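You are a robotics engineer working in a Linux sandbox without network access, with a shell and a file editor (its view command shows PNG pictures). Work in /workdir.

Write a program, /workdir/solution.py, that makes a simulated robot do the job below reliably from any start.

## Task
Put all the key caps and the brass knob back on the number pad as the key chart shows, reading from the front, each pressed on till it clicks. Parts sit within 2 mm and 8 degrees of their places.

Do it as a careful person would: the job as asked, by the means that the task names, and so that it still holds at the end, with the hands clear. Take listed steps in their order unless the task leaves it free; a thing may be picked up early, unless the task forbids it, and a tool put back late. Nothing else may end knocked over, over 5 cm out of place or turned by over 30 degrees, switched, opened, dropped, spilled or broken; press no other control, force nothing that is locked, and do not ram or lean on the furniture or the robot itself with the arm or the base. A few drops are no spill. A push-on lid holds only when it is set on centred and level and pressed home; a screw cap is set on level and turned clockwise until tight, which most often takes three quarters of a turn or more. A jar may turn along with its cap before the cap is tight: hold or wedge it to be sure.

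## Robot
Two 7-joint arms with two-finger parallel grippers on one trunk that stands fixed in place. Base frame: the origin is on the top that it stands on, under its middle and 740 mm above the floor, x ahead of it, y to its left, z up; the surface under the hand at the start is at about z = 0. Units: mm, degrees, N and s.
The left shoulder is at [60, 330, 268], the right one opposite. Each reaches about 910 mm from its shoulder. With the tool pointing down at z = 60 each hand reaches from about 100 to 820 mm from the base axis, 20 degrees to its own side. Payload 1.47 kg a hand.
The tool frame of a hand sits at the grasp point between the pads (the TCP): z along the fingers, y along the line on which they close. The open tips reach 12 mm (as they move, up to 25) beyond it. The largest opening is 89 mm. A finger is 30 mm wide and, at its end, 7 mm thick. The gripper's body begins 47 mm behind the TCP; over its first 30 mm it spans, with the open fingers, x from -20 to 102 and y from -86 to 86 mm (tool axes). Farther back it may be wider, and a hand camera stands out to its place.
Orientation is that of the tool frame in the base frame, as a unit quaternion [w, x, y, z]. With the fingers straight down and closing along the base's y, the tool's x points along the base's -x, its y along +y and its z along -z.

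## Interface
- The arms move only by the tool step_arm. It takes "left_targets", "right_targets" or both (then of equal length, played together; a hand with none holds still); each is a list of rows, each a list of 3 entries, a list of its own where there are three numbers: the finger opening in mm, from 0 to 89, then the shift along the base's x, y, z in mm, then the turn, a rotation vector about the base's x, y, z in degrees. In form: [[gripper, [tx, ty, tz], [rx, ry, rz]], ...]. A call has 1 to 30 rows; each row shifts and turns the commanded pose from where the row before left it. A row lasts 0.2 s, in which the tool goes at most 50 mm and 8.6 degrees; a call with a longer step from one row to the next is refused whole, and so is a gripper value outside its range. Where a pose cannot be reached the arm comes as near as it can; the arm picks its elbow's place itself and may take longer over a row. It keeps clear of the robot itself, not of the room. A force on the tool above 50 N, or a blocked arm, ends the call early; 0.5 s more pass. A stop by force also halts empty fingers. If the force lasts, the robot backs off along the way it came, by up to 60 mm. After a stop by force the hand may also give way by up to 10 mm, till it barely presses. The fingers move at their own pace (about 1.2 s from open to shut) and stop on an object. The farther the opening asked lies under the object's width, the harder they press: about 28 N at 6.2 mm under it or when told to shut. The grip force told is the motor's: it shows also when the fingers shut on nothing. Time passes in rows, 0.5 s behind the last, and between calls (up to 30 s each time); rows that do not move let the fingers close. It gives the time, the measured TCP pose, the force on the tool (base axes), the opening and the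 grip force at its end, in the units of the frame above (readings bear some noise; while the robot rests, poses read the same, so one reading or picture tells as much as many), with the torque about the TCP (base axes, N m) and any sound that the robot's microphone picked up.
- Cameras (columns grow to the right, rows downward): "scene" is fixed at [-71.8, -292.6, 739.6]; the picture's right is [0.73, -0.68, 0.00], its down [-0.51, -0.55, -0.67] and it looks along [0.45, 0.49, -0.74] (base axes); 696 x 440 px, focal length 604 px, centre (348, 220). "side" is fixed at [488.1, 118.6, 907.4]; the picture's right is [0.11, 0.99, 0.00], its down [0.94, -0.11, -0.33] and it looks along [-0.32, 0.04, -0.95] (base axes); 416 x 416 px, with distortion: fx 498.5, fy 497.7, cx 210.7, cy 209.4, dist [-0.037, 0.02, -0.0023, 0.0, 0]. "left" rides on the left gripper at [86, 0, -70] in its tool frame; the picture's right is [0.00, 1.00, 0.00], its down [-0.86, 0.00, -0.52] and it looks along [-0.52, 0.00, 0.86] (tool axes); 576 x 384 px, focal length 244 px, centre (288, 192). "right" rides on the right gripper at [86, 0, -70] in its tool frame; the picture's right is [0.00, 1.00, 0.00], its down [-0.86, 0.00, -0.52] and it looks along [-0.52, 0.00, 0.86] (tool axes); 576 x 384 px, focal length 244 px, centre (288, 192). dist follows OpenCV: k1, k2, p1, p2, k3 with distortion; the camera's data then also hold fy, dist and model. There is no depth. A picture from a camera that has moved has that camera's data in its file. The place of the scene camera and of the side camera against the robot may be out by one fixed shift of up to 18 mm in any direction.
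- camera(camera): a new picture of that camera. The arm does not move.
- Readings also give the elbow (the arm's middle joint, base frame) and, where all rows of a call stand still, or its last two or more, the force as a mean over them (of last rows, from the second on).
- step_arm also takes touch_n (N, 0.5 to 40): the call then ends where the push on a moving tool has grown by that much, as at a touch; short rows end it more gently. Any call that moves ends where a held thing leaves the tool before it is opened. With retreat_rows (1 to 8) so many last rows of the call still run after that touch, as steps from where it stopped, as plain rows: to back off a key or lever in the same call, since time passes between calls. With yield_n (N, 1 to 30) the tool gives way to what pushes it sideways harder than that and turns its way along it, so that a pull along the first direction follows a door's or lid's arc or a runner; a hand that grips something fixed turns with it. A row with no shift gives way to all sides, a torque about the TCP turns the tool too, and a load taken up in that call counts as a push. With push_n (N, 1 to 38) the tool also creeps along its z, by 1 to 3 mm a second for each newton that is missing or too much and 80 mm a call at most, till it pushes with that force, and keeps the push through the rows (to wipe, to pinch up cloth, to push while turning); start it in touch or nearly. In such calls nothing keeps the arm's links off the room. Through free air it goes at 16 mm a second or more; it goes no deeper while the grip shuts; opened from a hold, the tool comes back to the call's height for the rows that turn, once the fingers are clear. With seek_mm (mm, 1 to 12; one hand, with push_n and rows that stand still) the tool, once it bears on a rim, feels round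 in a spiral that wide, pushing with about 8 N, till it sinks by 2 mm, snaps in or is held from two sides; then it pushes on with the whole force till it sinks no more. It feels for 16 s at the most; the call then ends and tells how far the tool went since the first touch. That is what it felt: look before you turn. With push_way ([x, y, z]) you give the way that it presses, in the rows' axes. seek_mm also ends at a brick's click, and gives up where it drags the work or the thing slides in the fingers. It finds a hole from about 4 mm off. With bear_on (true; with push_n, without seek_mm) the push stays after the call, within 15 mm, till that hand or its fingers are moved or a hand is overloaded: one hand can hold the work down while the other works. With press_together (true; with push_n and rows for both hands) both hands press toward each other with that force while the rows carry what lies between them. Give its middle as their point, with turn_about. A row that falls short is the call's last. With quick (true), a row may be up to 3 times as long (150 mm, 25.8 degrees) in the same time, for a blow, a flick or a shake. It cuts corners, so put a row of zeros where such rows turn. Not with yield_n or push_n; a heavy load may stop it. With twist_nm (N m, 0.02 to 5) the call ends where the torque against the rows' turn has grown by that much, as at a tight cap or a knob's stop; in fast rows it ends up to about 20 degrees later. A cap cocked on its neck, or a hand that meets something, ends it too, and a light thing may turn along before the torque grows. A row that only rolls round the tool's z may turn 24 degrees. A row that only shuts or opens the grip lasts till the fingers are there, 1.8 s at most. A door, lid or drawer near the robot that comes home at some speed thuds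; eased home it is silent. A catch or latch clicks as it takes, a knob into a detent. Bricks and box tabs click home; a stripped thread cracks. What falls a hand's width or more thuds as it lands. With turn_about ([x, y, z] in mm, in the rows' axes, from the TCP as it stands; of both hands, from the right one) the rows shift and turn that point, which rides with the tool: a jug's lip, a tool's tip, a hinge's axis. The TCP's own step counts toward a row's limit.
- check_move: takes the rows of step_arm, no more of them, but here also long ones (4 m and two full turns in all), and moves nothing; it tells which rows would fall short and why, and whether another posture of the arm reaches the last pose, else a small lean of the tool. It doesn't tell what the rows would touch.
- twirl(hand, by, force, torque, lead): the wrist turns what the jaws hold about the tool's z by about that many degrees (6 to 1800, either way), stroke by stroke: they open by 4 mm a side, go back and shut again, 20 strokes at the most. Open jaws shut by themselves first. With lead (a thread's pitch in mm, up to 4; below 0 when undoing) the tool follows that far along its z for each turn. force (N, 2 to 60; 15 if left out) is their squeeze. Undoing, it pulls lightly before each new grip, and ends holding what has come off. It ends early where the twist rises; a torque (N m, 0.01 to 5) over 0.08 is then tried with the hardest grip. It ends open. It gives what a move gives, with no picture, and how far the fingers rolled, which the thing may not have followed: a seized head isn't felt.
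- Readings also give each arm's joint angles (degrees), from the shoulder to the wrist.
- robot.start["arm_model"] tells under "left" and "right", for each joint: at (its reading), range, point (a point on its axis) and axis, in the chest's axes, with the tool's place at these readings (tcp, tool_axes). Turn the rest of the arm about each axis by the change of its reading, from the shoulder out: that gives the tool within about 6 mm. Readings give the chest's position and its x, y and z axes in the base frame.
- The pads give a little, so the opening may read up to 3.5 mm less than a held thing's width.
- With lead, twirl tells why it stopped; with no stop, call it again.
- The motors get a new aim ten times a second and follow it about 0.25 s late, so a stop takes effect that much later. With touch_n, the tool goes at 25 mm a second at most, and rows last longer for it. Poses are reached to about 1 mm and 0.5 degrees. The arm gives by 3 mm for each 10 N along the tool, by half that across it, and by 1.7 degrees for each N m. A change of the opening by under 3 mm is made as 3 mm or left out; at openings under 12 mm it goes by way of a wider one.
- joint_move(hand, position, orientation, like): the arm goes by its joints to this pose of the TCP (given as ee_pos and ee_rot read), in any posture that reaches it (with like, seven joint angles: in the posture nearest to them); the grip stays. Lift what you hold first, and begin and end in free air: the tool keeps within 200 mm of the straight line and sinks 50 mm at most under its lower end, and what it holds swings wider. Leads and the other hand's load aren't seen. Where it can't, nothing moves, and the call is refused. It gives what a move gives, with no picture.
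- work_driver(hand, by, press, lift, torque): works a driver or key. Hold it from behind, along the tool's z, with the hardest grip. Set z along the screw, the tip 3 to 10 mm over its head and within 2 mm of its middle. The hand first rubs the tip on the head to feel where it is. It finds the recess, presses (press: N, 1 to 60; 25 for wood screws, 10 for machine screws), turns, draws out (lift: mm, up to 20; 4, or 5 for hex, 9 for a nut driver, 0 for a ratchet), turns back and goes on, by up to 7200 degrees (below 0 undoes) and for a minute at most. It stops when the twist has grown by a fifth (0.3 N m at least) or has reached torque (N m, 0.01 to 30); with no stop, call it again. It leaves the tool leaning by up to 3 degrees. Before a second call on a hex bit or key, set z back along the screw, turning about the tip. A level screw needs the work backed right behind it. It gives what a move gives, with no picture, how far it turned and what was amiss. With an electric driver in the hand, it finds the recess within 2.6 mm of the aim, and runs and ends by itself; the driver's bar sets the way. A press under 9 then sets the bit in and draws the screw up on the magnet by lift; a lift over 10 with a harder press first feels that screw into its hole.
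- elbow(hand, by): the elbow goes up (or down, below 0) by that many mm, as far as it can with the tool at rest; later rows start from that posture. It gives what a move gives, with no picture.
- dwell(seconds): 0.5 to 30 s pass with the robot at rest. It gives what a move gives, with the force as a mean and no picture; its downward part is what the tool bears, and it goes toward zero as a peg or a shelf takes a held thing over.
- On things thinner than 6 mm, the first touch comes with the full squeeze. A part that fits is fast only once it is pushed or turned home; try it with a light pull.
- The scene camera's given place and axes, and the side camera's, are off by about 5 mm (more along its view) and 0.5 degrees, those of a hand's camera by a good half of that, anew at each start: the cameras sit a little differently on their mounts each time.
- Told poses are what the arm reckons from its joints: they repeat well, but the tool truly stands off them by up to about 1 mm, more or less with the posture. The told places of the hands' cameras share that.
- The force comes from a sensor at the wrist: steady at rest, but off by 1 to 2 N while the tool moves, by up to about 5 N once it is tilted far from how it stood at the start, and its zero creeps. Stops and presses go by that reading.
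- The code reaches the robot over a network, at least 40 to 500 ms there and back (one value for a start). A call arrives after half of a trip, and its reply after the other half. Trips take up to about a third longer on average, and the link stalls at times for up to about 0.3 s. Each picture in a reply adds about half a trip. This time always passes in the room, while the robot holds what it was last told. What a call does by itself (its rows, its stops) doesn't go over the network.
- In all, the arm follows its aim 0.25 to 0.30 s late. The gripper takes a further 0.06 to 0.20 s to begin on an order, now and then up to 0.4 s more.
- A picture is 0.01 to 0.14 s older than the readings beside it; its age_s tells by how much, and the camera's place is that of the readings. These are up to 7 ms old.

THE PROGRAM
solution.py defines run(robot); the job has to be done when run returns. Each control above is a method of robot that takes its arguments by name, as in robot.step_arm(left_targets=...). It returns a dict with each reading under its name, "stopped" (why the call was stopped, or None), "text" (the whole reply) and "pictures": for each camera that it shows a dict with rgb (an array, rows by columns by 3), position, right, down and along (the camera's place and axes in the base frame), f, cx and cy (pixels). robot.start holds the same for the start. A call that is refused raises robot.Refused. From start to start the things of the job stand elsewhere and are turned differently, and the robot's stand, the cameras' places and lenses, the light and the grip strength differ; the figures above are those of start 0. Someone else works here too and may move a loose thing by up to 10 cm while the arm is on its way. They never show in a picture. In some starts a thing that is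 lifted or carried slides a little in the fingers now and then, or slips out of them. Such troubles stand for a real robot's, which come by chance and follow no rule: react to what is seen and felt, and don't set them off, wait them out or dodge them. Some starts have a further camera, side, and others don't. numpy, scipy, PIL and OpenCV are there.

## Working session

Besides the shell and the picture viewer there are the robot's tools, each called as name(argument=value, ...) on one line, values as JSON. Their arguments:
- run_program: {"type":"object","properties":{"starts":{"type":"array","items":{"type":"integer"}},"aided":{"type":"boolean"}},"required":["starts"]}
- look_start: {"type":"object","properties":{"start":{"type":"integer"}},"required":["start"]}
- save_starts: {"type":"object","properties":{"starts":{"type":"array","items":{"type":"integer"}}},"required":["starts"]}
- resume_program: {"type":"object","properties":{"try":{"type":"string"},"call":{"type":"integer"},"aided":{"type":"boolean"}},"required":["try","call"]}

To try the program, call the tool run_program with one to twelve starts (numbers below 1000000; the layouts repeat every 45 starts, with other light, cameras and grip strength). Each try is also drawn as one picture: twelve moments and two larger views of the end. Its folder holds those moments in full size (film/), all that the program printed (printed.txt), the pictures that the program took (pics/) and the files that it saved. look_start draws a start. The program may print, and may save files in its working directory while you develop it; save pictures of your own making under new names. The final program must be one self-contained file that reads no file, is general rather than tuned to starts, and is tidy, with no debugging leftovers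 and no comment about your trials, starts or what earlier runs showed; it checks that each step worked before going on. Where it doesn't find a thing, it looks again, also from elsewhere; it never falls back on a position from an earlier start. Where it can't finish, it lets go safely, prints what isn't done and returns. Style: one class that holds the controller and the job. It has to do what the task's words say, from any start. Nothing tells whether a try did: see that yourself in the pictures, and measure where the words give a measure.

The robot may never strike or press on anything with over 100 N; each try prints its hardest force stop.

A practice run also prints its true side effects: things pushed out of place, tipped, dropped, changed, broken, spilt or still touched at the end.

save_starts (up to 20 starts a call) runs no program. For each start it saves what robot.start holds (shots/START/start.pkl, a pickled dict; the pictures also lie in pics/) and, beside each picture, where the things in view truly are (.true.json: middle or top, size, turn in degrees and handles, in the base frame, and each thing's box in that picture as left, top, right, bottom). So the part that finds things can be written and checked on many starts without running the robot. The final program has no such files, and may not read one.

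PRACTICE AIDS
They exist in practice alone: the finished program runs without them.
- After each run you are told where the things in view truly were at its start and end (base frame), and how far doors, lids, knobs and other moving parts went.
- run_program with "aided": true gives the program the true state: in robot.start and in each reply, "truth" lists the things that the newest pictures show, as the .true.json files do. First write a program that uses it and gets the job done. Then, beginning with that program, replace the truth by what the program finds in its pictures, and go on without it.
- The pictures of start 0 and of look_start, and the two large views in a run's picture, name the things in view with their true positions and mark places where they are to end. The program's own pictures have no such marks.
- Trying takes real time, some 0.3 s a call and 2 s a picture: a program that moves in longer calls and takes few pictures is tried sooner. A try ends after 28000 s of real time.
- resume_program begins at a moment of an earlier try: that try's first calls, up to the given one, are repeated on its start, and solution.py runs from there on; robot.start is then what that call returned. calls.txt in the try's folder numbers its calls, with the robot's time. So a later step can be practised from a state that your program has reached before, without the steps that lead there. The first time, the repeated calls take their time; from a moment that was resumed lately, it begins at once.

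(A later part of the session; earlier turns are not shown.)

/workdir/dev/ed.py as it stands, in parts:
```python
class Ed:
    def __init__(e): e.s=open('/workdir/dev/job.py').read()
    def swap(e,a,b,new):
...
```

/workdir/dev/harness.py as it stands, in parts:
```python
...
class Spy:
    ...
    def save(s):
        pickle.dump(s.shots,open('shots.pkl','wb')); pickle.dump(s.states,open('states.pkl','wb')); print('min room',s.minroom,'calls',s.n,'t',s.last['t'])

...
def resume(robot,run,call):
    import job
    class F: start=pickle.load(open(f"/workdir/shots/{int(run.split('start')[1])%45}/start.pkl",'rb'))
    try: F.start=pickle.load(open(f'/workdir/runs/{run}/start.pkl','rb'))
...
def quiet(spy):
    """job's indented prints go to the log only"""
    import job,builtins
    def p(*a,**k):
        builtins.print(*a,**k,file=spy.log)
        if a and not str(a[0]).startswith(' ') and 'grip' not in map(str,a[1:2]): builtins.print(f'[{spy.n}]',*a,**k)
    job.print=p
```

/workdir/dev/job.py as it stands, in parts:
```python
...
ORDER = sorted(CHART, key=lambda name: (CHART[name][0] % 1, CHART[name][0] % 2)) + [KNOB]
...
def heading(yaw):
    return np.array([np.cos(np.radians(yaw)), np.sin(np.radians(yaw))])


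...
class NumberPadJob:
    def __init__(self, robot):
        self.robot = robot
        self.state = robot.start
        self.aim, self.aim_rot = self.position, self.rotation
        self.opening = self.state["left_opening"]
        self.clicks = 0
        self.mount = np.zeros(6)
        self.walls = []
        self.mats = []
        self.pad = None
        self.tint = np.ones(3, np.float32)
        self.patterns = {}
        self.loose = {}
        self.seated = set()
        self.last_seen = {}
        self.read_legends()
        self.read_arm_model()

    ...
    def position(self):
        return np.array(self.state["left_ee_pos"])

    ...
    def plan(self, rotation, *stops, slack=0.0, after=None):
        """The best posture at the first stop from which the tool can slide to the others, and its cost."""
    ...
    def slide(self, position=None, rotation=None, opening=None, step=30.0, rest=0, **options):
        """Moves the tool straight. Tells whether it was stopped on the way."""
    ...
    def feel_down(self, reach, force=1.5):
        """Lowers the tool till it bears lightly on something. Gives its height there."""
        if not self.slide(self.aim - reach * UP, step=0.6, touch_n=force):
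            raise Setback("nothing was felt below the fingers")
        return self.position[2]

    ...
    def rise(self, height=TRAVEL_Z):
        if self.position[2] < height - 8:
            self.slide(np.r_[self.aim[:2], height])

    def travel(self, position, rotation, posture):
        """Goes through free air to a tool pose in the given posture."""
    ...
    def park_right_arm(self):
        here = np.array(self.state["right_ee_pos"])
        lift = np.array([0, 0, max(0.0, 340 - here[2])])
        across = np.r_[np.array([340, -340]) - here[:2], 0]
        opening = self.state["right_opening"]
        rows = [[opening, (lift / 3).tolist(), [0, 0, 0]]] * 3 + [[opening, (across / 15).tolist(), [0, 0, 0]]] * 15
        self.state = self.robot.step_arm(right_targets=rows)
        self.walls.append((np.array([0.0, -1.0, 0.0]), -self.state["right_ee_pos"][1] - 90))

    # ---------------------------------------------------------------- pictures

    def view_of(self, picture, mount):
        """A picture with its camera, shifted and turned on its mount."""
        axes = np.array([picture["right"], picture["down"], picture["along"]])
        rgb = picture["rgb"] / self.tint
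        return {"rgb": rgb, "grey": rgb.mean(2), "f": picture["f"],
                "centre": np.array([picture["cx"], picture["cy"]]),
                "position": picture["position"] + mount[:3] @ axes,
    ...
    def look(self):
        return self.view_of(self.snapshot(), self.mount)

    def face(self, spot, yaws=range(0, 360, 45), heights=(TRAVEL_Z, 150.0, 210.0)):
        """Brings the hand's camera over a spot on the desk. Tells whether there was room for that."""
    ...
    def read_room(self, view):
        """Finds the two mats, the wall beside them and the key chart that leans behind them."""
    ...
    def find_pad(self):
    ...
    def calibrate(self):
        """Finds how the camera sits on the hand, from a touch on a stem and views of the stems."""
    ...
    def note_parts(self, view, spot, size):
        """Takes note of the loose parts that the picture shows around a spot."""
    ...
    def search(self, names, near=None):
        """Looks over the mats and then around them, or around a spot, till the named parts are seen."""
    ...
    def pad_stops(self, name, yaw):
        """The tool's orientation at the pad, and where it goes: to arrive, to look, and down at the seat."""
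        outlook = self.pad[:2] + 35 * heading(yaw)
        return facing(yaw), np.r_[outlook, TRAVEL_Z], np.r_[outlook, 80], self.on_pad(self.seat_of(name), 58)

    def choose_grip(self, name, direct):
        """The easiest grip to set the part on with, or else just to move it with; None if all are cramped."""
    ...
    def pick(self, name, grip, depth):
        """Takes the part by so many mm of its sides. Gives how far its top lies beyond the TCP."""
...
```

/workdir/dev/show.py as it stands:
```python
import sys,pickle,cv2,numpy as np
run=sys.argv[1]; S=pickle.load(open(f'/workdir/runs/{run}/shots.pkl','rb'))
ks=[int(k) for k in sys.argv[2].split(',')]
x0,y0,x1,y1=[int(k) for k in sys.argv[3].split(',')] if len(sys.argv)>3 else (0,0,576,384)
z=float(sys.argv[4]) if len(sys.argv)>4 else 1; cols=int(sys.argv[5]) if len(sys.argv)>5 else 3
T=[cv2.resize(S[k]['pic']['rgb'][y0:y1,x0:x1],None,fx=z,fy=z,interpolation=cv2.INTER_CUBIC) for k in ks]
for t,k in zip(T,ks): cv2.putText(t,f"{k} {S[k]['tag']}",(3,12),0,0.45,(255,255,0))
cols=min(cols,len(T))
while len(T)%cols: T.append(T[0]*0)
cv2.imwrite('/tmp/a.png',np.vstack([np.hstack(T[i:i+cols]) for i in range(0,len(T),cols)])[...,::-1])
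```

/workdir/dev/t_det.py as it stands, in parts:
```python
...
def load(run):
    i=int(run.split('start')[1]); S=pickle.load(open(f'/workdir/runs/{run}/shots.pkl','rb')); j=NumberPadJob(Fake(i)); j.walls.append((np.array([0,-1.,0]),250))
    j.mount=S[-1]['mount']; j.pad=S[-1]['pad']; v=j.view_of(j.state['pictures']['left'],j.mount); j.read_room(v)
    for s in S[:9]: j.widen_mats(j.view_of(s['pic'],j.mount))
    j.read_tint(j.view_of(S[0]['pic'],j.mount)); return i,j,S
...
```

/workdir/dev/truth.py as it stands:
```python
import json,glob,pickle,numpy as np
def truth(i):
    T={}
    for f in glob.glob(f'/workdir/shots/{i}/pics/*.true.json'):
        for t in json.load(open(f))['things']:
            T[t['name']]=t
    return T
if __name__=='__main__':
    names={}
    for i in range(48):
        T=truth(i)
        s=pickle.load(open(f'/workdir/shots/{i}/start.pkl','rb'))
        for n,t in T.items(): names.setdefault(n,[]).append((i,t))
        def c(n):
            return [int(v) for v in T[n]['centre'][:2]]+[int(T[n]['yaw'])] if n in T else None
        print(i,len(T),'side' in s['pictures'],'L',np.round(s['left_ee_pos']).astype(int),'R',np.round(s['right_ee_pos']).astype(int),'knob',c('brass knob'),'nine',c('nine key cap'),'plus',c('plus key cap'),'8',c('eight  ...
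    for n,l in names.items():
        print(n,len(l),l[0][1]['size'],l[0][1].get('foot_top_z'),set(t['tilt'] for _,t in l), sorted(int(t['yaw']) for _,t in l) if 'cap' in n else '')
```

```bash
cd /workdir; grep -n "^ *11[4-8]" runs/025_start5/calls.txt | head -8 | cut -c1-250; cat > dev/pics2shots.py <<'E'
import sys,json,glob,pickle,re,cv2,numpy as np
run=sys.argv[1]; d=f'/workdir/runs/{run}'
cal=[float(x) for x in re.search(r'calib \[([^\]]*)\]',open(d+'/printed.txt').read()).group(1).split()]
tags=[l.split(None,3) for l in open(d+'/log.txt') if 'PICTURE' in l]
S=[]
for f,t in zip(sorted([f for f in glob.glob(d+'/pics/*_left.png')],key=lambda f:int(f.split('/')[-1].split('_')[0]))[1:],tags):
    p={k:np.array(v) if isinstance(v,list) else v for k,v in json.load(open(f[:-3]+'json')).items()}; p['rgb']=cv2.imread(f)[...,::-1].copy()
    S.append(dict(pic=p,truth=None,state=None,tag=t[3].strip(),seated=set(),mount=np.array(cal[:6]),pad=np.r_[cal[6:8],0.2,cal[8]],n=int(t[0])))
pickle.dump(S,open(d+'/shots.pkl','wb'))
E
python dev/pics2shots.py 025_start2; python dev/pics2shots.py 025_start5; cd dev; python - <<'E'
from t_det import *
i,j,S=load('025_start2'); T=truth(2)
for k in range(9,24):
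    s=S[k]; v=j.view_of(s['pic'],j.mount)
    c=np.array(s['pic']['position']); a=np.array(s['pic']['along']); a2=a[:2]/np.linalg.norm(a[:2]); spot=c[:2]+58*a2
    f=j.note_parts(v,spot,250); print(k,spot.astype(int),int(c[2]),{n:int(x[0]*100) for n,x in f.items()})
print(set(ORDER)-set(j.loose)); print({n:t['centre'][:2]+[t['yaw']] for n,t in T.items()}); print(j.walls)
E
python show.py 025_start2 9,10,11,12,13,14
```

```text
114:114 201.1 s camera
115:115 203.8 s step_arm
116:116 208.2 s step_arm
117:117 209.5 s step_arm
118:118 212.4 s joint_move
1140:1140 1894.0 s camera
1141:1141 1897.1 s joint_move
1142:1142 1897.3 s camera
9 [173 593] 174 {'four': 97, 'times': 97, 'plus': 97, 'six': 97, 'two': 95, 'dot': 95, 'lock': 91}
10 [244 257] 175 {'knob': 99, 'divide': 98, 'five': 98, 'one': 96, 'enter': 95, 'three': 95, 'eight': 90}
11 [352 256] 174 {'divide': 99, 'eight': 97, 'minus': 97, 'three': 96, 'seven': 93}
12 [292 606] 174 {'six': 98, 'times': 97, 'two': 95, 'dot': 95, 'lock': 91}
13 [184 510] 174 {'four': 98, 'zero': 97, 'six': 95, 'dot': 94, 'eight': 91, 'nine': 88, 'lock': 84}
14 [293 509] 175 {'two': 97, 'dot': 97, 'zero': 97}
15 [268 184] 175 {'knob': 99, 'divide': 97, 'seven': 93, 'enter': 77}
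16 [185 342] 174 {'eight': 92, 'six': 88, 'nine': 87}
17 [377 412] 174 {'nine': 88, 'eight': 88}
18 [448 184] 174 {'lock': 82}
19 [159 138] 174 {}
20 [ 76 485] 174 {}
21 [281 413] 174 {}
22 [389 544] 174 {'times': 98, 'two': 93}
23 [339 112] 174 {'eight': 91}
{'nine'}
{'brass knob': [234.0, 212.0, 96.0], 'lock key cap': [210.0, 642.0, -85.0], 'divide key cap': [295.0, 264.0, -90.0], 'times key cap': [285.0, 614.0, -75.0], 'minus key cap': [361.0, 271.0, -79.0], 'seven key cap': [300.0, 218.0, -174.0], 'eight key cap': [365.0, 225.0, 6.0], 'nine key cap': [285.0, 681.0, 154.0], 'plus key cap': [146.0, 625.0, -75.0], 'four key cap': [158.0, 581.0, -69.0], 'five key cap': [229.0, 257.0, -74.0], 'six key cap': [233.0, 611.0, -123.0], 'one key cap': [290.0, 310.0, -76.0], 'two key cap': [297.0, 569.0, -83.0], 'three key cap': [356.0, 317.0, -96.0], 'enter key cap': [225.0, 303.0, -84.0]}
[(array([ 0., -1.,  0.]), 250), (array([-0.10452846,  0.9945219 ,  0.        ]), np.float64(696.7048887438186)), (array([ 0.85284351,  0.15037932, -0.5       ]), np.float64(448.3330812468089))]
```

View /tmp/a.png

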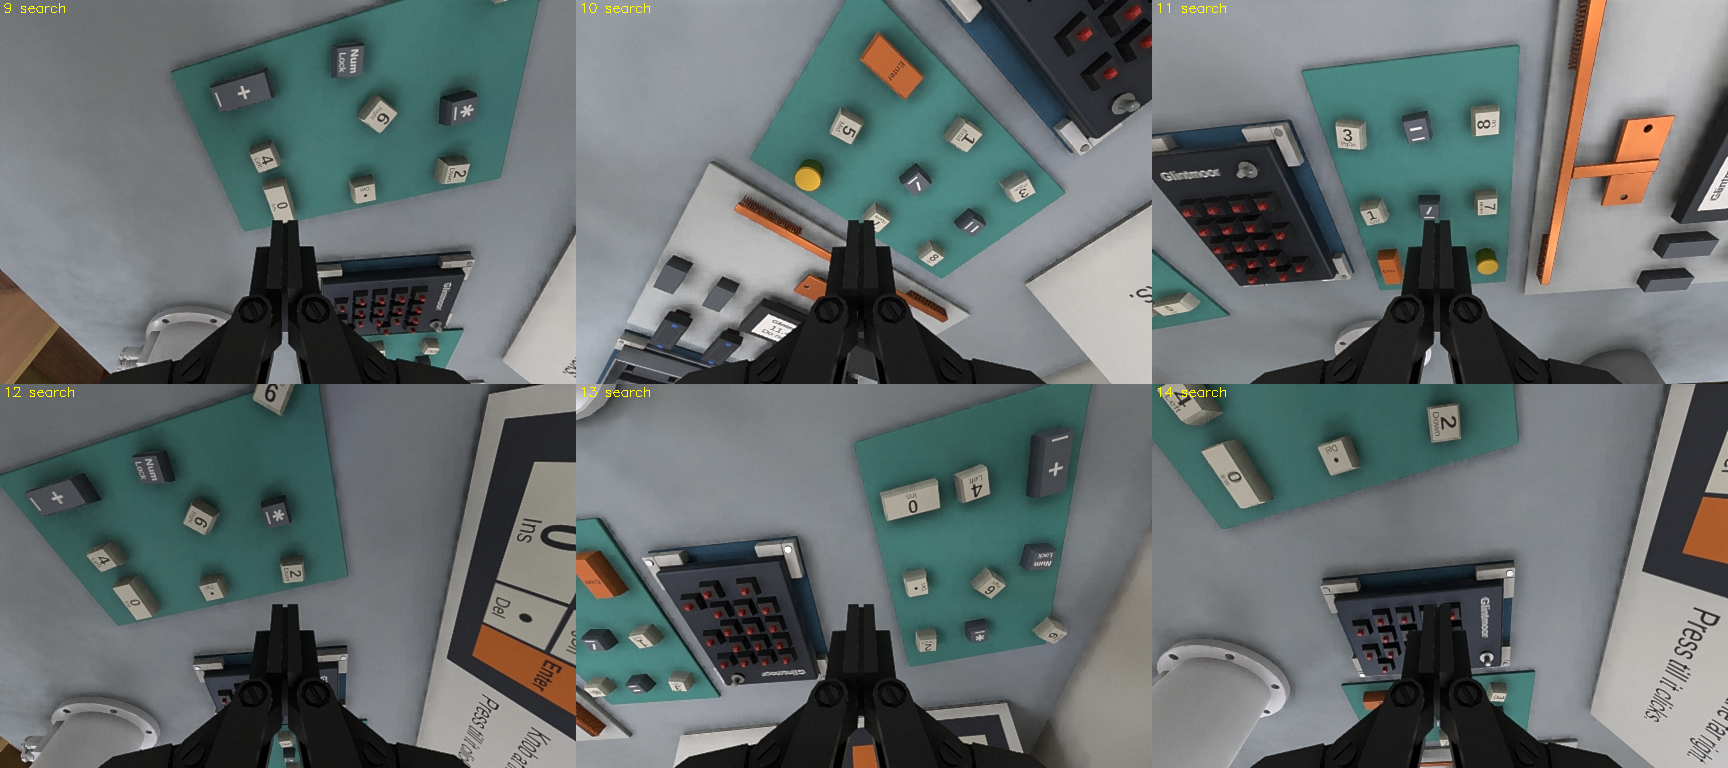

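```bash
cd /workdir; cat > solution.py <<'E'
import sys,pickle
sys.path.insert(0,'/workdir/dev')
from job import *
from harness import Spy,quiet
def run(robot):
    spy=Spy(robot); j=spy.job=NumberPadJob(spy); quiet(spy); pickle.dump(robot.start,open('start.pkl','wb'))
    try:
        j.park_right_arm(); j.slide(opening=0,rest=2); j.read_room(j.view_of(robot.start["pictures"]["left"], j.mount)); j.find_pad(); j.calibrate()
        for m in j.mats:
            for d in(-45,45):
                spot=cv2.minAreaRect(m)[0]+d*heading(j.pad[3])
                if j.face(spot): j.note_parts(j.look(),spot,250)
        out=[]
        for name in [n for n in ORDER if n in j.loose and n not in('zero','dot','knob')]:
            if spy.last['t']>470 or name not in j.loose: continue
            try:
                g=j.choose_grip(name,True)
                if g is None: continue
                _,place,yaw=j.loose[name]
                j.pick(name,g,8.0); o0=j.state['left_opening']; back=(j.aim.copy(),j.aim_rot.copy(),j.joints)
                rot,above,outlook,low=j.pad_stops(name,g.seat_yaw); j.travel(above,rot,j.plan(rot,above,outlook,low)[1]); j.look()
                t=[t for t in spy.shots[-1]['truth'] if t['name'].startswith(name)]
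                out.append((name,o0,j.state['left_opening'],np.round((t[0]['centre']-j.position)@j.rotation).astype(int).tolist()+[int(t[0]['tilt'])] if t else None))
                j.travel(*back); j.slide(np.r_[j.aim[:2],42]); j.feel_down(14); j.slide(opening=j.state['left_opening']+8,rest=1); j.rise()
            except Setback as e:
                print(spy.n,len(out),name,str(e)[:60],j.position.astype(int)); j.slide(opening=30); j.rise()
        print(' '.join(f'{n[:3]} {a}>{b} {c}'.replace(', ',',') for n,a,b,c in out))
    finally: spy.save()
E
```

```text
(no output)
```

run_program(starts=[5,14,46,51,53,54,55,57,60,61], aided=true)

```text
start 5: the program ran to its end; ended at 487 s after 266 calls; force stops 0; side effects: none; picture: runs/026_start5/film.png
truly, at the start (base frame, mm): brass knob middle [264.0, -14.0, 12.0], turned 94.0 degrees; lock key cap middle [244.0, 384.0, 10.0], turned -83.0 degrees; divide key cap middle [327.0, 37.0, 10.0], turned -92.0 degrees; times key cap middle [321.0, 360.0, 10.0], turned -73.0 degrees; minus key cap middle [393.0, 42.0, 10.0], turned -81.0 degrees; seven key cap middle [330.0, -9.0, 10.0], turned -176.0 degrees; eight key cap middle [396.0, -4.0, 10.0], turned 4.0 degrees; nine key cap middle [308.0, 404.0, 10.0], turned 17.0 degrees; plus key cap middle [181.0, 365.0, 10.0], turned -73.0 degrees; four key cap middle [195.0, 321.0, 10.0], turned -67.0 degrees; five key cap middle [269.0, 39.0, 10.0], turned 131.0 degrees; six key cap middle [258.0, 340.0, 10.0], turned -61.0 degrees; one key cap middle [323.0, 83.0, 10.0], turned -78.0 degrees; two key cap middle [319.0, 297.0, 10.0], turned -155.0 degrees; three key cap middle [389.0, 88.0, 10.0], turned -98.0 degrees; enter key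 cap middle [247.0, 82.0, 10.0], turned 59.0 degrees
truly, at the end (base frame, mm): brass knob middle [264.0, -14.0, 12.0], turned 94.0 degrees; lock key cap middle [244.0, 384.0, 10.0], turned -83.0 degrees; divide key cap middle [327.0, 37.0, 10.0], turned -92.0 degrees; times key cap middle [321.0, 359.0, 10.0], turned -73.0 degrees; minus key cap middle [392.0, 42.0, 10.0], turned -81.0 degrees; seven key cap middle [330.0, -9.0, 10.0], turned -176.0 degrees; eight key cap middle [395.0, -4.0, 10.0], turned 5.0 degrees; nine key cap middle [308.0, 403.0, 10.0], turned 17.0 degrees; plus key cap middle [181.0, 365.0, 10.0], turned -73.0 degrees; four key cap middle [196.0, 321.0, 10.0], turned -65.0 degrees; five key cap middle [270.0, 38.0, 10.0], turned 131.0 degrees; six key cap middle [259.0, 340.0, 10.0], turned -61.0 degrees; one key cap middle [323.0, 83.0, 10.0], turned -78.0 degrees; two key cap middle [320.0, 298.0, 10.0], turned -155.0 degrees; three key cap middle [389.0, 87.0, 10.0], turned -98.0 degrees; enter key cap middle [247.0, 82.0, 10.0], turned 59.0 degrees
[32] calib [  0.19   0.91   1.42  -0.13  -0.05  -0.   303.93 182.76   4.08] [0.24 0.14 0.44 0.14] 0.3 [17, 16, 17, 17, 17, 17, 17, 17]
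106 4 four a pose was out of reach [195 321  46]
div 17.2>17.2 [0,0,23,0] tim 17.2>17.2 [-1,1,25,0] min 17.2>17.2 [0,0,23,0] fou 17.2>17.2 [-1,1,23,0] fiv 17.2>17.2 [0,0,25,0] six 17.2>17.2 [0,0,23,0] sev 17.2>17.2 [-1,0,23,0] eig 17.2>17.2 [0,0,23,0] nin 17.2>16.8 [0,0,26,0] one 17.2>15.5 [0,0,28,0] two 17.2>17.2 [-1,0,25,0] thr 17.2>17.2 [0,0,23,0]
min room 25 calls 259 t 487.1

start 14: the program ran to its end; ended at 503 s after 281 calls; force stops 0; side effects: none; picture: runs/026_start14/film.png
truly, at the start (base frame, mm): brass knob middle [198.0, 258.0, 12.0], turned 99.0 degrees; lock key cap middle [149.0, 652.0, 10.0], turned -103.0 degrees; divide key cap middle [256.0, 314.0, 10.0], turned -87.0 degrees; times key cap middle [210.0, 622.0, 10.0], turned -81.0 degrees; minus key cap middle [321.0, 324.0, 10.0], turned -76.0 degrees; seven key cap middle [263.0, 268.0, 10.0], turned -171.0 degrees; eight key cap middle [328.0, 278.0, 10.0], turned 9.0 degrees; nine key cap middle [203.0, 667.0, 10.0], turned 9.0 degrees; plus key cap middle [73.0, 647.0, 10.0], turned -81.0 degrees; four key cap middle [80.0, 602.0, 10.0], turned -75.0 degrees; five key cap middle [191.0, 304.0, 10.0], turned -71.0 degrees; six key cap middle [152.0, 604.0, 10.0], turned 117.0 degrees; one key cap middle [249.0, 359.0, 10.0], turned -73.0 degrees; two key cap middle [237.0, 575.0, 10.0], turned -97.0 degrees; three key cap middle [314.0, 369.0, 10.0], turned -93.0 degrees; enter key cap middle [184.0, 349.0, 10.0], turned -81.0 degrees
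truly, at the end (base frame, mm): brass knob middle [198.0, 258.0, 12.0], turned 99.0 degrees; lock key cap middle [150.0, 652.0, 10.0], turned -102.0 degrees; divide key cap middle [256.0, 313.0, 10.0], turned -87.0 degrees; times key cap middle [211.0, 621.0, 10.0], turned -81.0 degrees; minus key cap middle [321.0, 324.0, 10.0], turned -76.0 degrees; seven key cap middle [263.0, 268.0, 10.0], turned -171.0 degrees; eight key cap middle [329.0, 279.0, 10.0], turned 9.0 degrees; nine key cap middle [203.0, 667.0, 10.0], turned 9.0 degrees; plus key cap middle [73.0, 647.0, 10.0], turned -81.0 degrees; four key cap middle [81.0, 601.0, 10.0], turned -76.0 degrees; five key cap middle [190.0, 304.0, 10.0], turned -71.0 degrees; six key cap middle [152.0, 604.0, 10.0], turned 117.0 degrees; one key cap middle [249.0, 359.0, 10.0], turned -74.0 degrees; two key cap middle [237.0, 575.0, 10.0], turned -97.0 degrees; three key cap middle [315.0, 369.0, 10.0], turned -94.0 degrees; enter key cap middle [184.0, 349.0, 10.0], turned -81.0 degrees
[39] calib [ -0.62  -2.7   -0.38   0.18   0.01   0.1  236.17 456.54   7.01] [0.14 0.24 0.24 0.34] 0.31 [17, 16, 17, 17, 17, 16, 17, 17]
loc 17.2>17.2 [-1,-1,23,0] div 17.2>17.2 [0,0,23,0] tim 17.2>17.2 [-1,0,23,0] min 17.5>17.5 [1,0,22,0] fou 17.2>17.2 [0,0,23,0] fiv 17.2>17.2 [1,0,23,0] six 16.8>16.8 [-1,0,26,0] eig 17.2>17.2 [-1,0,23,0] nin 17.5>17.2 [1,0,23,0] one 17.2>17.2 [-1,0,23,0] thr 17.2>17.2 [-1,1,23,0] plu 17.2>16.8 [0,0,26,0]
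min room 25 calls 273 t 502.7

start 46: the program ran to its end; ended at 513 s after 292 calls; force stops 0; side effects: none; picture: runs/026_start46/film.png
truly, at the start (base frame, mm): brass knob middle [227.0, 149.0, 12.0], turned 94.0 degrees; lock key cap middle [284.0, 574.0, 10.0], turned -106.0 degrees; divide key cap middle [289.0, 200.0, 10.0], turned -92.0 degrees; times key cap middle [341.0, 523.0, 10.0], turned -82.0 degrees; minus key cap middle [355.0, 205.0, 10.0], turned -81.0 degrees; seven key cap middle [293.0, 154.0, 10.0], turned -176.0 degrees; eight key cap middle [359.0, 159.0, 10.0], turned 4.0 degrees; nine key cap middle [335.0, 569.0, 10.0], turned 8.0 degrees; plus key cap middle [204.0, 549.0, 10.0], turned -82.0 degrees; four key cap middle [211.0, 504.0, 10.0], turned -76.0 degrees; five key cap middle [224.0, 195.0, 10.0], turned -76.0 degrees; six key cap middle [276.0, 513.0, 10.0], turned -70.0 degrees; one key cap middle [286.0, 246.0, 10.0], turned -78.0 degrees; two key cap middle [348.0, 477.0, 10.0], turned -90.0 degrees; three key cap middle [345.0, 268.0, 10.0], turned 3.0 degrees; enter key cap middle [220.0, 241.0, 10.0], turned -86.0 degrees
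truly, at the end (base frame, mm): brass knob middle [227.0, 149.0, 12.0], turned 94.0 degrees; lock key cap middle [284.0, 574.0, 10.0], turned -105.0 degrees; divide key cap middle [290.0, 200.0, 10.0], turned -91.0 degrees; times key cap middle [341.0, 523.0, 10.0], turned -82.0 degrees; minus key cap middle [355.0, 205.0, 10.0], turned -81.0 degrees; seven key cap middle [293.0, 154.0, 10.0], turned -176.0 degrees; eight key cap middle [359.0, 160.0, 10.0], turned 5.0 degrees; nine key cap middle [334.0, 569.0, 10.0], turned 8.0 degrees; plus key cap middle [204.0, 549.0, 10.0], turned -82.0 degrees; four key cap middle [210.0, 504.0, 10.0], turned -74.0 degrees; five key cap middle [225.0, 195.0, 10.0], turned -74.0 degrees; six key cap middle [276.0, 512.0, 10.0], turned -70.0 degrees; one key cap middle [286.0, 246.0, 10.0], turned -78.0 degrees; two key cap middle [348.0, 478.0, 10.0], turned -89.0 degrees; three key cap middle [345.0, 268.0, 10.0], turned 3.0 degrees; enter key cap middle [220.0, 241.0, 10.0], turned -86.0 degrees
[38] calib [  0.77   1.75   3.61  -0.09  -0.03  -0.03 266.16 345.36   4.56] [0.14 0.24 0.14 0.24] 0.23 [17, 16, 17, 17, 17, 17, 17, 17]
loc 17.1>17.1 [-1,0,23,0] div 17.1>17.1 [-1,0,22,0] tim 17.1>17.1 [0,0,23,0] min 17.1>17.1 [0,0,23,1] fou 17.5>17.5 [0,0,23,0] fiv 17.1>17.1 [0,0,23,1] six 17.1>17.1 [0,0,23,0] sev 17.1>17.1 [0,-1,23,0] eig 17.1>17.1 [-1,0,23,0] nin 17.1>17.1 [0,0,23,1] one 17.1>17.1 [0,0,23,0] two 17.1>17.1 [1,0,22,0]
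min room 21 calls 280 t 512.6

start 51: the program ran to its end; ended at 476 s after 259 calls; force stops 0; side effects: none; picture: runs/026_start51/film.png
truly, at the start (base frame, mm): brass knob middle [230.0, 52.0, 12.0], turned 90.0 degrees; lock key cap middle [255.0, 472.0, 10.0], turned -83.0 degrees; divide key cap middle [296.0, 98.0, 10.0], turned -96.0 degrees; times key cap middle [331.0, 447.0, 10.0], turned -73.0 degrees; minus key cap middle [363.0, 90.0, 10.0], turned 15.0 degrees; seven key cap middle [310.0, 40.0, 10.0], turned -129.0 degrees; eight key cap middle [362.0, 53.0, 10.0], turned 0.0 degrees; nine key cap middle [318.0, 492.0, 10.0], turned 17.0 degrees; plus key cap middle [208.0, 450.0, 10.0], turned -62.0 degrees; four key cap middle [205.0, 409.0, 10.0], turned -67.0 degrees; five key cap middle [230.0, 98.0, 10.0], turned -80.0 degrees; six key cap middle [268.0, 428.0, 10.0], turned -61.0 degrees; one key cap middle [303.0, 141.0, 10.0], turned 67.0 degrees; two key cap middle [345.0, 403.0, 10.0], turned -81.0 degrees; three key cap middle [361.0, 145.0, 10.0], turned -102.0 degrees; enter key cap middle [229.0, 144.0, 10.0], turned -90.0 degrees
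truly, at the end (base frame, mm): brass knob middle [230.0, 52.0, 12.0], turned 90.0 degrees; lock key cap middle [256.0, 473.0, 10.0], turned -84.0 degrees; divide key cap middle [296.0, 98.0, 10.0], turned -95.0 degrees; times key cap middle [331.0, 447.0, 10.0], turned -73.0 degrees; minus key cap middle [363.0, 90.0, 10.0], turned 15.0 degrees; seven key cap middle [310.0, 40.0, 10.0], turned -128.0 degrees; eight key cap middle [362.0, 53.0, 10.0], turned 1.0 degrees; nine key cap middle [318.0, 492.0, 10.0], turned 17.0 degrees; plus key cap middle [208.0, 450.0, 10.0], turned -62.0 degrees; four key cap middle [206.0, 410.0, 10.0], turned -67.0 degrees; five key cap middle [230.0, 97.0, 10.0], turned -80.0 degrees; six key cap middle [269.0, 428.0, 10.0], turned -61.0 degrees; one key cap middle [303.0, 141.0, 10.0], turned 67.0 degrees; two key cap middle [345.0, 403.0, 10.0], turned -81.0 degrees; three key cap middle [361.0, 145.0, 10.0], turned -102.0 degrees; enter key cap middle [229.0, 144.0, 10.0], turned -90.0 degrees
[34] calib [ -1.72   1.09  -2.85  -0.36   0.02   0.06 282.54 244.8    0.54] [0.54 0.14 0.24 0.34] 0.35 [17, 16, 17, 17, 17, 17, 17, 17]
loc 17.0>17.0 [0,0,23,1] div 17.8>17.0 [-1,0,23,1] tim 17.0>17.0 [-1,0,24,0] min 17.0>17.0 [-1,0,23,0] fou 17.0>17.0 [0,0,24,0] fiv 17.0>17.0 [0,0,23,0] six 17.0>17.0 [-1,0,22,0] sev 17.0>17.0 [0,0,24,0] eig 17.0>17.0 [-1,0,22,0]
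min room 16 calls 238 t 476.2

start 53: the program ran to its end; ended at 473 s after 235 calls; force stops 0; side effects: none; picture: runs/026_start53/film.png
truly, at the start (base frame, mm): brass knob middle [234.0, 191.0, 12.0], turned 96.0 degrees; lock key cap middle [214.0, 609.0, 10.0], turned -72.0 degrees; divide key cap middle [295.0, 243.0, 10.0], turned -90.0 degrees; times key cap middle [294.0, 600.0, 10.0], turned -62.0 degrees; minus key cap middle [360.0, 250.0, 10.0], turned -79.0 degrees; seven key cap middle [300.0, 198.0, 10.0], turned -174.0 degrees; eight key cap middle [351.0, 208.0, 10.0], turned -29.0 degrees; nine key cap middle [272.0, 641.0, 10.0], turned 28.0 degrees; plus key cap middle [156.0, 578.0, 10.0], turned -62.0 degrees; four key cap middle [178.0, 537.0, 10.0], turned -56.0 degrees; five key cap middle [242.0, 224.0, 10.0], turned -167.0 degrees; six key cap middle [236.0, 569.0, 10.0], turned -50.0 degrees; one key cap middle [290.0, 289.0, 10.0], turned -76.0 degrees; two key cap middle [309.0, 534.0, 10.0], turned -167.0 degrees; three key cap middle [356.0, 296.0, 10.0], turned -96.0 degrees; enter key cap middle [224.0, 282.0, 10.0], turned -84.0 degrees
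truly, at the end (base frame, mm): brass knob middle [234.0, 191.0, 12.0], turned 96.0 degrees; lock key cap middle [214.0, 610.0, 10.0], turned -72.0 degrees; divide key cap middle [296.0, 243.0, 10.0], turned -90.0 degrees; times key cap middle [294.0, 600.0, 10.0], turned -62.0 degrees; minus key cap middle [360.0, 250.0, 10.0], turned -79.0 degrees; seven key cap middle [300.0, 197.0, 10.0], turned -174.0 degrees; eight key cap middle [351.0, 209.0, 10.0], turned -28.0 degrees; nine key cap middle [272.0, 641.0, 10.0], turned 28.0 degrees; plus key cap middle [156.0, 578.0, 10.0], turned -62.0 degrees; four key cap middle [179.0, 538.0, 10.0], turned -56.0 degrees; five key cap middle [241.0, 223.0, 10.0], turned -168.0 degrees; six key cap middle [236.0, 569.0, 10.0], turned -50.0 degrees; one key cap middle [290.0, 289.0, 10.0], turned -76.0 degrees; two key cap middle [309.0, 534.0, 10.0], turned -167.0 degrees; three key cap middle [356.0, 296.0, 10.0], turned -96.0 degrees; enter key cap middle [224.0, 282.0, 10.0], turned -84.0 degrees
[34] calib [ -2.09  -0.58   0.07  -0.07  -0.06   0.04 267.09 387.84   6.06] [0.04 0.04 0.14 0.24] 0.23 [17, 16, 17, 17, 17, 17, 17, 17]
loc 17.2>17.2 [0,1,23,0] div 17.2>17.2 [-1,0,23,0] tim 17.2>17.2 [-1,0,22,0] min 17.2>17.2 [0,0,23,0] fou 17.2>17.2 [-1,0,23,0] fiv 17.2>17.2 [-1,0,24,0] six 17.2>17.2 [0,1,23,0] sev 17.2>17.2 [-1,0,22,0] eig 17.2>17.2 [-1,0,24,0]
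min room 25 calls 223 t 472.9

start 54: the program ran to its end; ended at 492 s after 253 calls; force stops 0; side effects: none; picture: runs/026_start54/film.png
truly, at the start (base frame, mm): brass knob middle [243.0, 298.0, 12.0], turned 96.0 degrees; lock key cap middle [170.0, 694.0, 10.0], turned -79.0 degrees; divide key cap middle [304.0, 350.0, 10.0], turned -90.0 degrees; times key cap middle [248.0, 675.0, 10.0], turned -69.0 degrees; minus key cap middle [370.0, 357.0, 10.0], turned -79.0 degrees; seven key cap middle [308.0, 304.0, 10.0], turned -174.0 degrees; eight key cap middle [374.0, 311.0, 10.0], turned 6.0 degrees; nine key cap middle [216.0, 702.0, 10.0], turned 128.0 degrees; plus key cap middle [98.0, 654.0, 10.0], turned 99.0 degrees; four key cap middle [125.0, 627.0, 10.0], turned -63.0 degrees; five key cap middle [238.0, 344.0, 10.0], turned -74.0 degrees; six key cap middle [187.0, 651.0, 10.0], turned -57.0 degrees; one key cap middle [299.0, 396.0, 10.0], turned -76.0 degrees; two key cap middle [248.0, 637.0, 10.0], turned -120.0 degrees; three key cap middle [345.0, 414.0, 10.0], turned 107.0 degrees; enter key cap middle [225.0, 392.0, 10.0], turned -28.0 degrees
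truly, at the end (base frame, mm): brass knob middle [243.0, 298.0, 12.0], turned 96.0 degrees; lock key cap middle [169.0, 693.0, 10.0], turned -79.0 degrees; divide key cap middle [304.0, 350.0, 10.0], turned -91.0 degrees; times key cap middle [247.0, 676.0, 10.0], turned -69.0 degrees; minus key cap middle [370.0, 357.0, 10.0], turned -79.0 degrees; seven key cap middle [308.0, 304.0, 10.0], turned -174.0 degrees; eight key cap middle [374.0, 311.0, 10.0], turned 6.0 degrees; nine key cap middle [215.0, 701.0, 10.0], turned 127.0 degrees; plus key cap middle [98.0, 654.0, 10.0], turned 99.0 degrees; four key cap middle [125.0, 628.0, 10.0], turned -62.0 degrees; five key cap middle [239.0, 344.0, 10.0], turned -74.0 degrees; six key cap middle [186.0, 652.0, 10.0], turned -57.0 degrees; one key cap middle [300.0, 397.0, 10.0], turned -77.0 degrees; two key cap middle [248.0, 637.0, 10.0], turned -120.0 degrees; three key cap middle [345.0, 414.0, 10.0], turned 107.0 degrees; enter key cap middle [225.0, 392.0, 10.0], turned -28.0 degrees
[37] calib [ -1.22  -1.02   2.41  -0.02   0.19   0.07 285.84 496.6    4.5 ] [0.24 0.14 0.44 0.24] 0.24 [17, 16, 17, 17, 17, 17, 17, 17]
loc 17.2>17.2 [1,0,23,0] div 17.2>17.2 [0,0,23,0] tim 17.2>17.2 [-1,0,23,0] min 17.2>17.2 [-1,0,23,0] fou 17.2>17.2 [0,0,23,0] fiv 17.2>17.2 [-1,-1,24,0] six 17.6>17.6 [0,0,22,1] eig 17.2>17.2 [0,-1,23,0] nin 17.2>17.2 [0,0,23,0] one 17.2>17.2 [1,0,24,0] two 17.6>17.6 [0,0,23,0]
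min room 38 calls 247 t 491.8

start 55: the program ran to its end; ended at 461 s after 244 calls; force stops 0; side effects: none; picture: runs/026_start55/film.png
truly, at the start (base frame, mm): brass knob middle [271.0, -19.0, 12.0], turned 86.0 degrees; lock key cap middle [298.0, 393.0, 10.0], turned -107.0 degrees; divide key cap middle [340.0, 23.0, 10.0], turned -100.0 degrees; times key cap middle [358.0, 339.0, 10.0], turned -97.0 degrees; minus key cap middle [406.0, 19.0, 10.0], turned -89.0 degrees; seven key cap middle [330.0, -35.0, 10.0], turned 69.0 degrees; eight key cap middle [417.0, -33.0, 10.0], turned -132.0 degrees; nine key cap middle [364.0, 385.0, 10.0], turned -7.0 degrees; plus key cap middle [250.0, 399.0, 10.0], turned 151.0 degrees; four key cap middle [227.0, 356.0, 10.0], turned -91.0 degrees; five key cap middle [287.0, 25.0, 10.0], turned -83.0 degrees; six key cap middle [292.0, 347.0, 10.0], turned -85.0 degrees; one key cap middle [343.0, 69.0, 10.0], turned -86.0 degrees; two key cap middle [352.0, 293.0, 10.0], turned -105.0 degrees; three key cap middle [409.0, 65.0, 10.0], turned -106.0 degrees; enter key cap middle [277.0, 73.0, 10.0], turned -94.0 degrees
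truly, at the end (base frame, mm): brass knob middle [271.0, -19.0, 12.0], turned 86.0 degrees; lock key cap middle [362.0, 260.0, 6.0], turned -85.0 degrees; divide key cap middle [341.0, 23.0, 10.0], turned -100.0 degrees; times key cap middle [358.0, 339.0, 10.0], turned -98.0 degrees; minus key cap middle [406.0, 18.0, 10.0], turned -88.0 degrees; seven key cap middle [330.0, -35.0, 10.0], turned 69.0 degrees; eight key cap middle [417.0, -33.0, 10.0], turned -131.0 degrees; nine key cap middle [365.0, 384.0, 10.0], turned -8.0 degrees; plus key cap middle [250.0, 399.0, 10.0], turned 151.0 degrees; four key cap middle [228.0, 357.0, 10.0], turned -91.0 degrees; five key cap middle [289.0, 26.0, 10.0], turned -84.0 degrees; six key cap middle [355.0, 238.0, 9.0], turned -103.0 degrees; one key cap middle [343.0, 68.0, 10.0], turned -85.0 degrees; two key cap middle [352.0, 293.0, 10.0], turned -106.0 degrees; three key cap middle [409.0, 65.0, 10.0], turned -106.0 degrees; enter key cap middle [277.0, 72.0, 10.0], turned -93.0 degrees
[32] calib [ -0.06  -3.37   2.06   0.23   0.     0.07 337.45 169.69  -3.65] [0.34 0.14 0.24 0.44] 0.28 [17, 16, 17, 17, 17, 17, 17, 17]
57 1 lock the arm was stopped on its way [333 308 106]
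155 6 six the arm was stopped on its way [340 203 105]
loc 17.2>17.2 [-1,1,23,0] div 17.2>17.2 [0,0,23,0] tim 17.2>17.2 [0,0,22,0] min 17.2>17.2 [0,0,24,0] fou 16.8>16.8 [-1,1,26,0] fiv 17.2>17.2 [0,0,23,0] eig 17.2>17.2 [0,0,24,0] nin 17.2>17.2 [0,0,23,1] one 17.2>17.2 [0,0,23,0] two 17.2>17.2 [-1,0,23,0] ent 17.2>17.2 [-2,0,23,0]
min room 16 calls 244 t 461.1

start 57: the program ran to its end; ended at 501 s after 311 calls; force stops 0; side effects: none; picture: runs/026_start57/film.png
truly, at the start (base frame, mm): brass knob middle [236.0, 59.0, 12.0], turned 93.0 degrees; lock key cap middle [250.0, 456.0, 10.0], turned -89.0 degrees; divide key cap middle [300.0, 109.0, 10.0], turned -93.0 degrees; times key cap middle [324.0, 423.0, 10.0], turned -79.0 degrees; minus key cap middle [366.0, 112.0, 10.0], turned -82.0 degrees; seven key cap middle [291.0, 48.0, 10.0], turned -30.0 degrees; eight key cap middle [368.0, 66.0, 10.0], turned 3.0 degrees; nine key cap middle [318.0, 459.0, 10.0], turned 81.0 degrees; plus key cap middle [186.0, 443.0, 10.0], turned -79.0 degrees; four key cap middle [194.0, 398.0, 10.0], turned -73.0 degrees; five key cap middle [234.0, 105.0, 10.0], turned -77.0 degrees; six key cap middle [259.0, 410.0, 10.0], turned -67.0 degrees; one key cap middle [297.0, 155.0, 10.0], turned -79.0 degrees; two key cap middle [333.0, 378.0, 10.0], turned -87.0 degrees; three key cap middle [363.0, 158.0, 10.0], turned -99.0 degrees; enter key cap middle [232.0, 151.0, 10.0], turned -87.0 degrees
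truly, at the end (base frame, mm): brass knob middle [236.0, 59.0, 12.0], turned 93.0 degrees; lock key cap middle [251.0, 456.0, 10.0], turned -89.0 degrees; divide key cap middle [300.0, 108.0, 10.0], turned -93.0 degrees; times key cap middle [319.0, 567.0, 9.0], turned 5.0 degrees; minus key cap middle [365.0, 112.0, 10.0], turned -82.0 degrees; seven key cap middle [291.0, 49.0, 10.0], turned -30.0 degrees; eight key cap middle [368.0, 66.0, 10.0], turned 4.0 degrees; nine key cap middle [317.0, 459.0, 10.0], turned 81.0 degrees; plus key cap middle [186.0, 443.0, 10.0], turned -79.0 degrees; four key cap middle [194.0, 398.0, 10.0], turned -74.0 degrees; five key cap middle [233.0, 106.0, 10.0], turned -77.0 degrees; six key cap middle [259.0, 411.0, 10.0], turned -67.0 degrees; one key cap middle [298.0, 154.0, 10.0], turned -79.0 degrees; two key cap middle [333.0, 378.0, 10.0], turned -87.0 degrees; three key cap middle [363.0, 158.0, 10.0], turned -99.0 degrees; enter key cap middle [232.0, 151.0, 10.0], turned -87.0 degrees
[33] calib [ -1.11   0.94   0.72  -0.08   0.03   0.03 280.24 254.9    2.72] [0.54 0.44 0.54 0.34] 0.3 [17, 16, 17, 17, 17, 17, 17, 17]
108 3 times the arm was stopped on its way [281 382 112]
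loc 17.2>16.8 [-1,0,25,0] div 17.2>17.2 [0,-1,24,0] tim 17.2>16.8 [1,-1,26,0] min 17.2>17.2 [0,-1,23,0] fou 17.2>17.2 [0,-1,23,0] fiv 17.2>17.2 [0,-1,24,0] six 17.2>17.2 [0,1,23,0] sev 17.2>17.2 [0,0,23,0] eig 17.2>17.2 [0,0,24,0] nin 17.2>17.2 [1,0,23,0] one 17.2>17.2 [-1,-1,23,0] two 16.8>16.8 [1,0,25,0]
min room 23 calls 290 t 501.0

start 60: the program ran to its end; ended at 510 s after 268 calls; force stops 0; side effects: none; picture: runs/026_start60/film.png
truly, at the start (base frame, mm): brass knob middle [276.0, 10.0, 12.0], turned 91.0 degrees; lock key cap middle [326.0, 401.0, 10.0], turned -103.0 degrees; divide key cap middle [341.0, 58.0, 10.0], turned -95.0 degrees; times key cap middle [390.0, 351.0, 10.0], turned -93.0 degrees; minus key cap middle [407.0, 59.0, 10.0], turned -84.0 degrees; seven key cap middle [353.0, 17.0, 10.0], turned 46.0 degrees; eight key cap middle [408.0, 13.0, 10.0], turned 1.0 degrees; nine key cap middle [392.0, 397.0, 10.0], turned -3.0 degrees; plus key cap middle [261.0, 404.0, 10.0], turned -93.0 degrees; four key cap middle [258.0, 358.0, 10.0], turned -87.0 degrees; five key cap middle [275.0, 56.0, 10.0], turned -79.0 degrees; six key cap middle [324.0, 355.0, 10.0], turned -81.0 degrees; one key cap middle [340.0, 104.0, 10.0], turned -81.0 degrees; two key cap middle [387.0, 305.0, 10.0], turned -101.0 degrees; three key cap middle [416.0, 94.0, 10.0], turned -102.0 degrees; enter key cap middle [274.0, 102.0, 10.0], turned -89.0 degrees
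truly, at the end (base frame, mm): brass knob middle [276.0, 10.0, 12.0], turned 91.0 degrees; lock key cap middle [328.0, 400.0, 10.0], turned -103.0 degrees; divide key cap middle [342.0, 58.0, 10.0], turned -95.0 degrees; times key cap middle [390.0, 351.0, 10.0], turned -94.0 degrees; minus key cap middle [407.0, 59.0, 10.0], turned -84.0 degrees; seven key cap middle [354.0, 18.0, 10.0], turned 46.0 degrees; eight key cap middle [408.0, 13.0, 10.0], turned 0.0 degrees; nine key cap middle [393.0, 397.0, 10.0], turned -3.0 degrees; plus key cap middle [261.0, 404.0, 10.0], turned -93.0 degrees; four key cap middle [258.0, 358.0, 10.0], turned -88.0 degrees; five key cap middle [276.0, 57.0, 10.0], turned -79.0 degrees; six key cap middle [288.0, 363.0, 10.0], turned -89.0 degrees; one key cap middle [340.0, 103.0, 10.0], turned -80.0 degrees; two key cap middle [387.0, 304.0, 10.0], turned -101.0 degrees; three key cap middle [416.0, 94.0, 10.0], turned -102.0 degrees; enter key cap middle [274.0, 102.0, 10.0], turned -89.0 degrees
[32] calib [ -1.42   0.67  -1.14  -0.12  -0.03  -0.09 325.95 203.78   0.99] [0.64 0.34 0.54 0.44] 0.31 [17, 16, 17, 17, 17, 17, 17, 17]
153 6 six nothing was felt below the fingers [324 354  33]
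loc 17.3>17.3 [-1,0,23,1] div 17.3>17.3 [0,0,23,0] tim 17.3>17.3 [1,0,23,0] min 17.3>17.3 [0,0,23,0] fou 17.3>17.3 [-1,1,23,0] fiv 17.3>17.3 [-1,1,23,0] sev 17.3>16.9 [0,1,26,0] eig 17.3>17.3 [-1,0,23,0] nin 17.3>17.3 [0,0,23,0] one 17.6>17.3 [-2,0,23,0] two 17.3>17.3 [0,1,22,1]
min room 32 calls 256 t 510.2

start 61: the program ran to its end; ended at 471 s after 275 calls; force stops 0; side effects: none; picture: runs/026_start61/film.png
truly, at the start (base frame, mm): brass knob middle [255.0, 214.0, 12.0], turned 97.0 degrees; lock key cap middle [255.0, 630.0, 10.0], turned -80.0 degrees; divide key cap middle [315.0, 267.0, 10.0], turned -89.0 degrees; times key cap middle [333.0, 610.0, 10.0], turned -70.0 degrees; minus key cap middle [381.0, 275.0, 10.0], turned -78.0 degrees; seven key cap middle [321.0, 222.0, 10.0], turned -173.0 degrees; eight key cap middle [386.0, 229.0, 10.0], turned 7.0 degrees; nine key cap middle [317.0, 653.0, 10.0], turned 20.0 degrees; plus key cap middle [194.0, 607.0, 10.0], turned -70.0 degrees; four key cap middle [209.0, 564.0, 10.0], turned -64.0 degrees; five key cap middle [250.0, 259.0, 10.0], turned -73.0 degrees; six key cap middle [271.0, 587.0, 10.0], turned -58.0 degrees; one key cap middle [310.0, 313.0, 10.0], turned -75.0 degrees; two key cap middle [349.0, 567.0, 10.0], turned -78.0 degrees; three key cap middle [368.0, 334.0, 10.0], turned 50.0 degrees; enter key cap middle [229.0, 310.0, 10.0], turned 117.0 degrees
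truly, at the end (base frame, mm): brass knob middle [255.0, 214.0, 12.0], turned 97.0 degrees; lock key cap middle [238.0, 602.0, 10.0], turned -91.0 degrees; divide key cap middle [315.0, 267.0, 10.0], turned -88.0 degrees; times key cap middle [332.0, 610.0, 10.0], turned -69.0 degrees; minus key cap middle [381.0, 275.0, 10.0], turned -78.0 degrees; seven key cap middle [321.0, 222.0, 10.0], turned -173.0 degrees; eight key cap middle [387.0, 230.0, 10.0], turned 7.0 degrees; nine key cap middle [317.0, 653.0, 10.0], turned 20.0 degrees; plus key cap middle [194.0, 607.0, 10.0], turned -70.0 degrees; four key cap middle [210.0, 564.0, 10.0], turned -64.0 degrees; five key cap middle [251.0, 260.0, 10.0], turned -73.0 degrees; six key cap middle [272.0, 587.0, 10.0], turned -58.0 degrees; one key cap middle [311.0, 313.0, 10.0], turned -75.0 degrees; two key cap middle [349.0, 567.0, 10.0], turned -78.0 degrees; three key cap middle [368.0, 334.0, 10.0], turned 50.0 degrees; enter key cap middle [229.0, 310.0, 10.0], turned 117.0 degrees
[37] calib [  1.43  -0.59   1.52  -0.09  -0.07   0.01 281.79 410.21   4.51] [0.34 0.14 0.34 0.24] 0.32 [17, 16, 17, 17, 17, 17, 17, 17]
52 0 lock nothing was felt below the fingers [255 629  33]
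div 17.6>17.6 [0,-1,23,1] tim 17.3>17.3 [-1,0,23,0] min 17.3>17.3 [-1,0,23,0] fou 17.3>17.3 [0,0,24,0] fiv 17.3>17.3 [1,0,23,0] six 17.3>17.3 [-1,0,23,0] sev 17.3>17.3 [0,0,23,0] eig 17.3>17.3 [-1,0,22,0] nin 17.3>17.3 [-1,0,23,0] one 17.3>17.3 [-1,-1,23,0]
min room 16 calls 258 t 471.1
```

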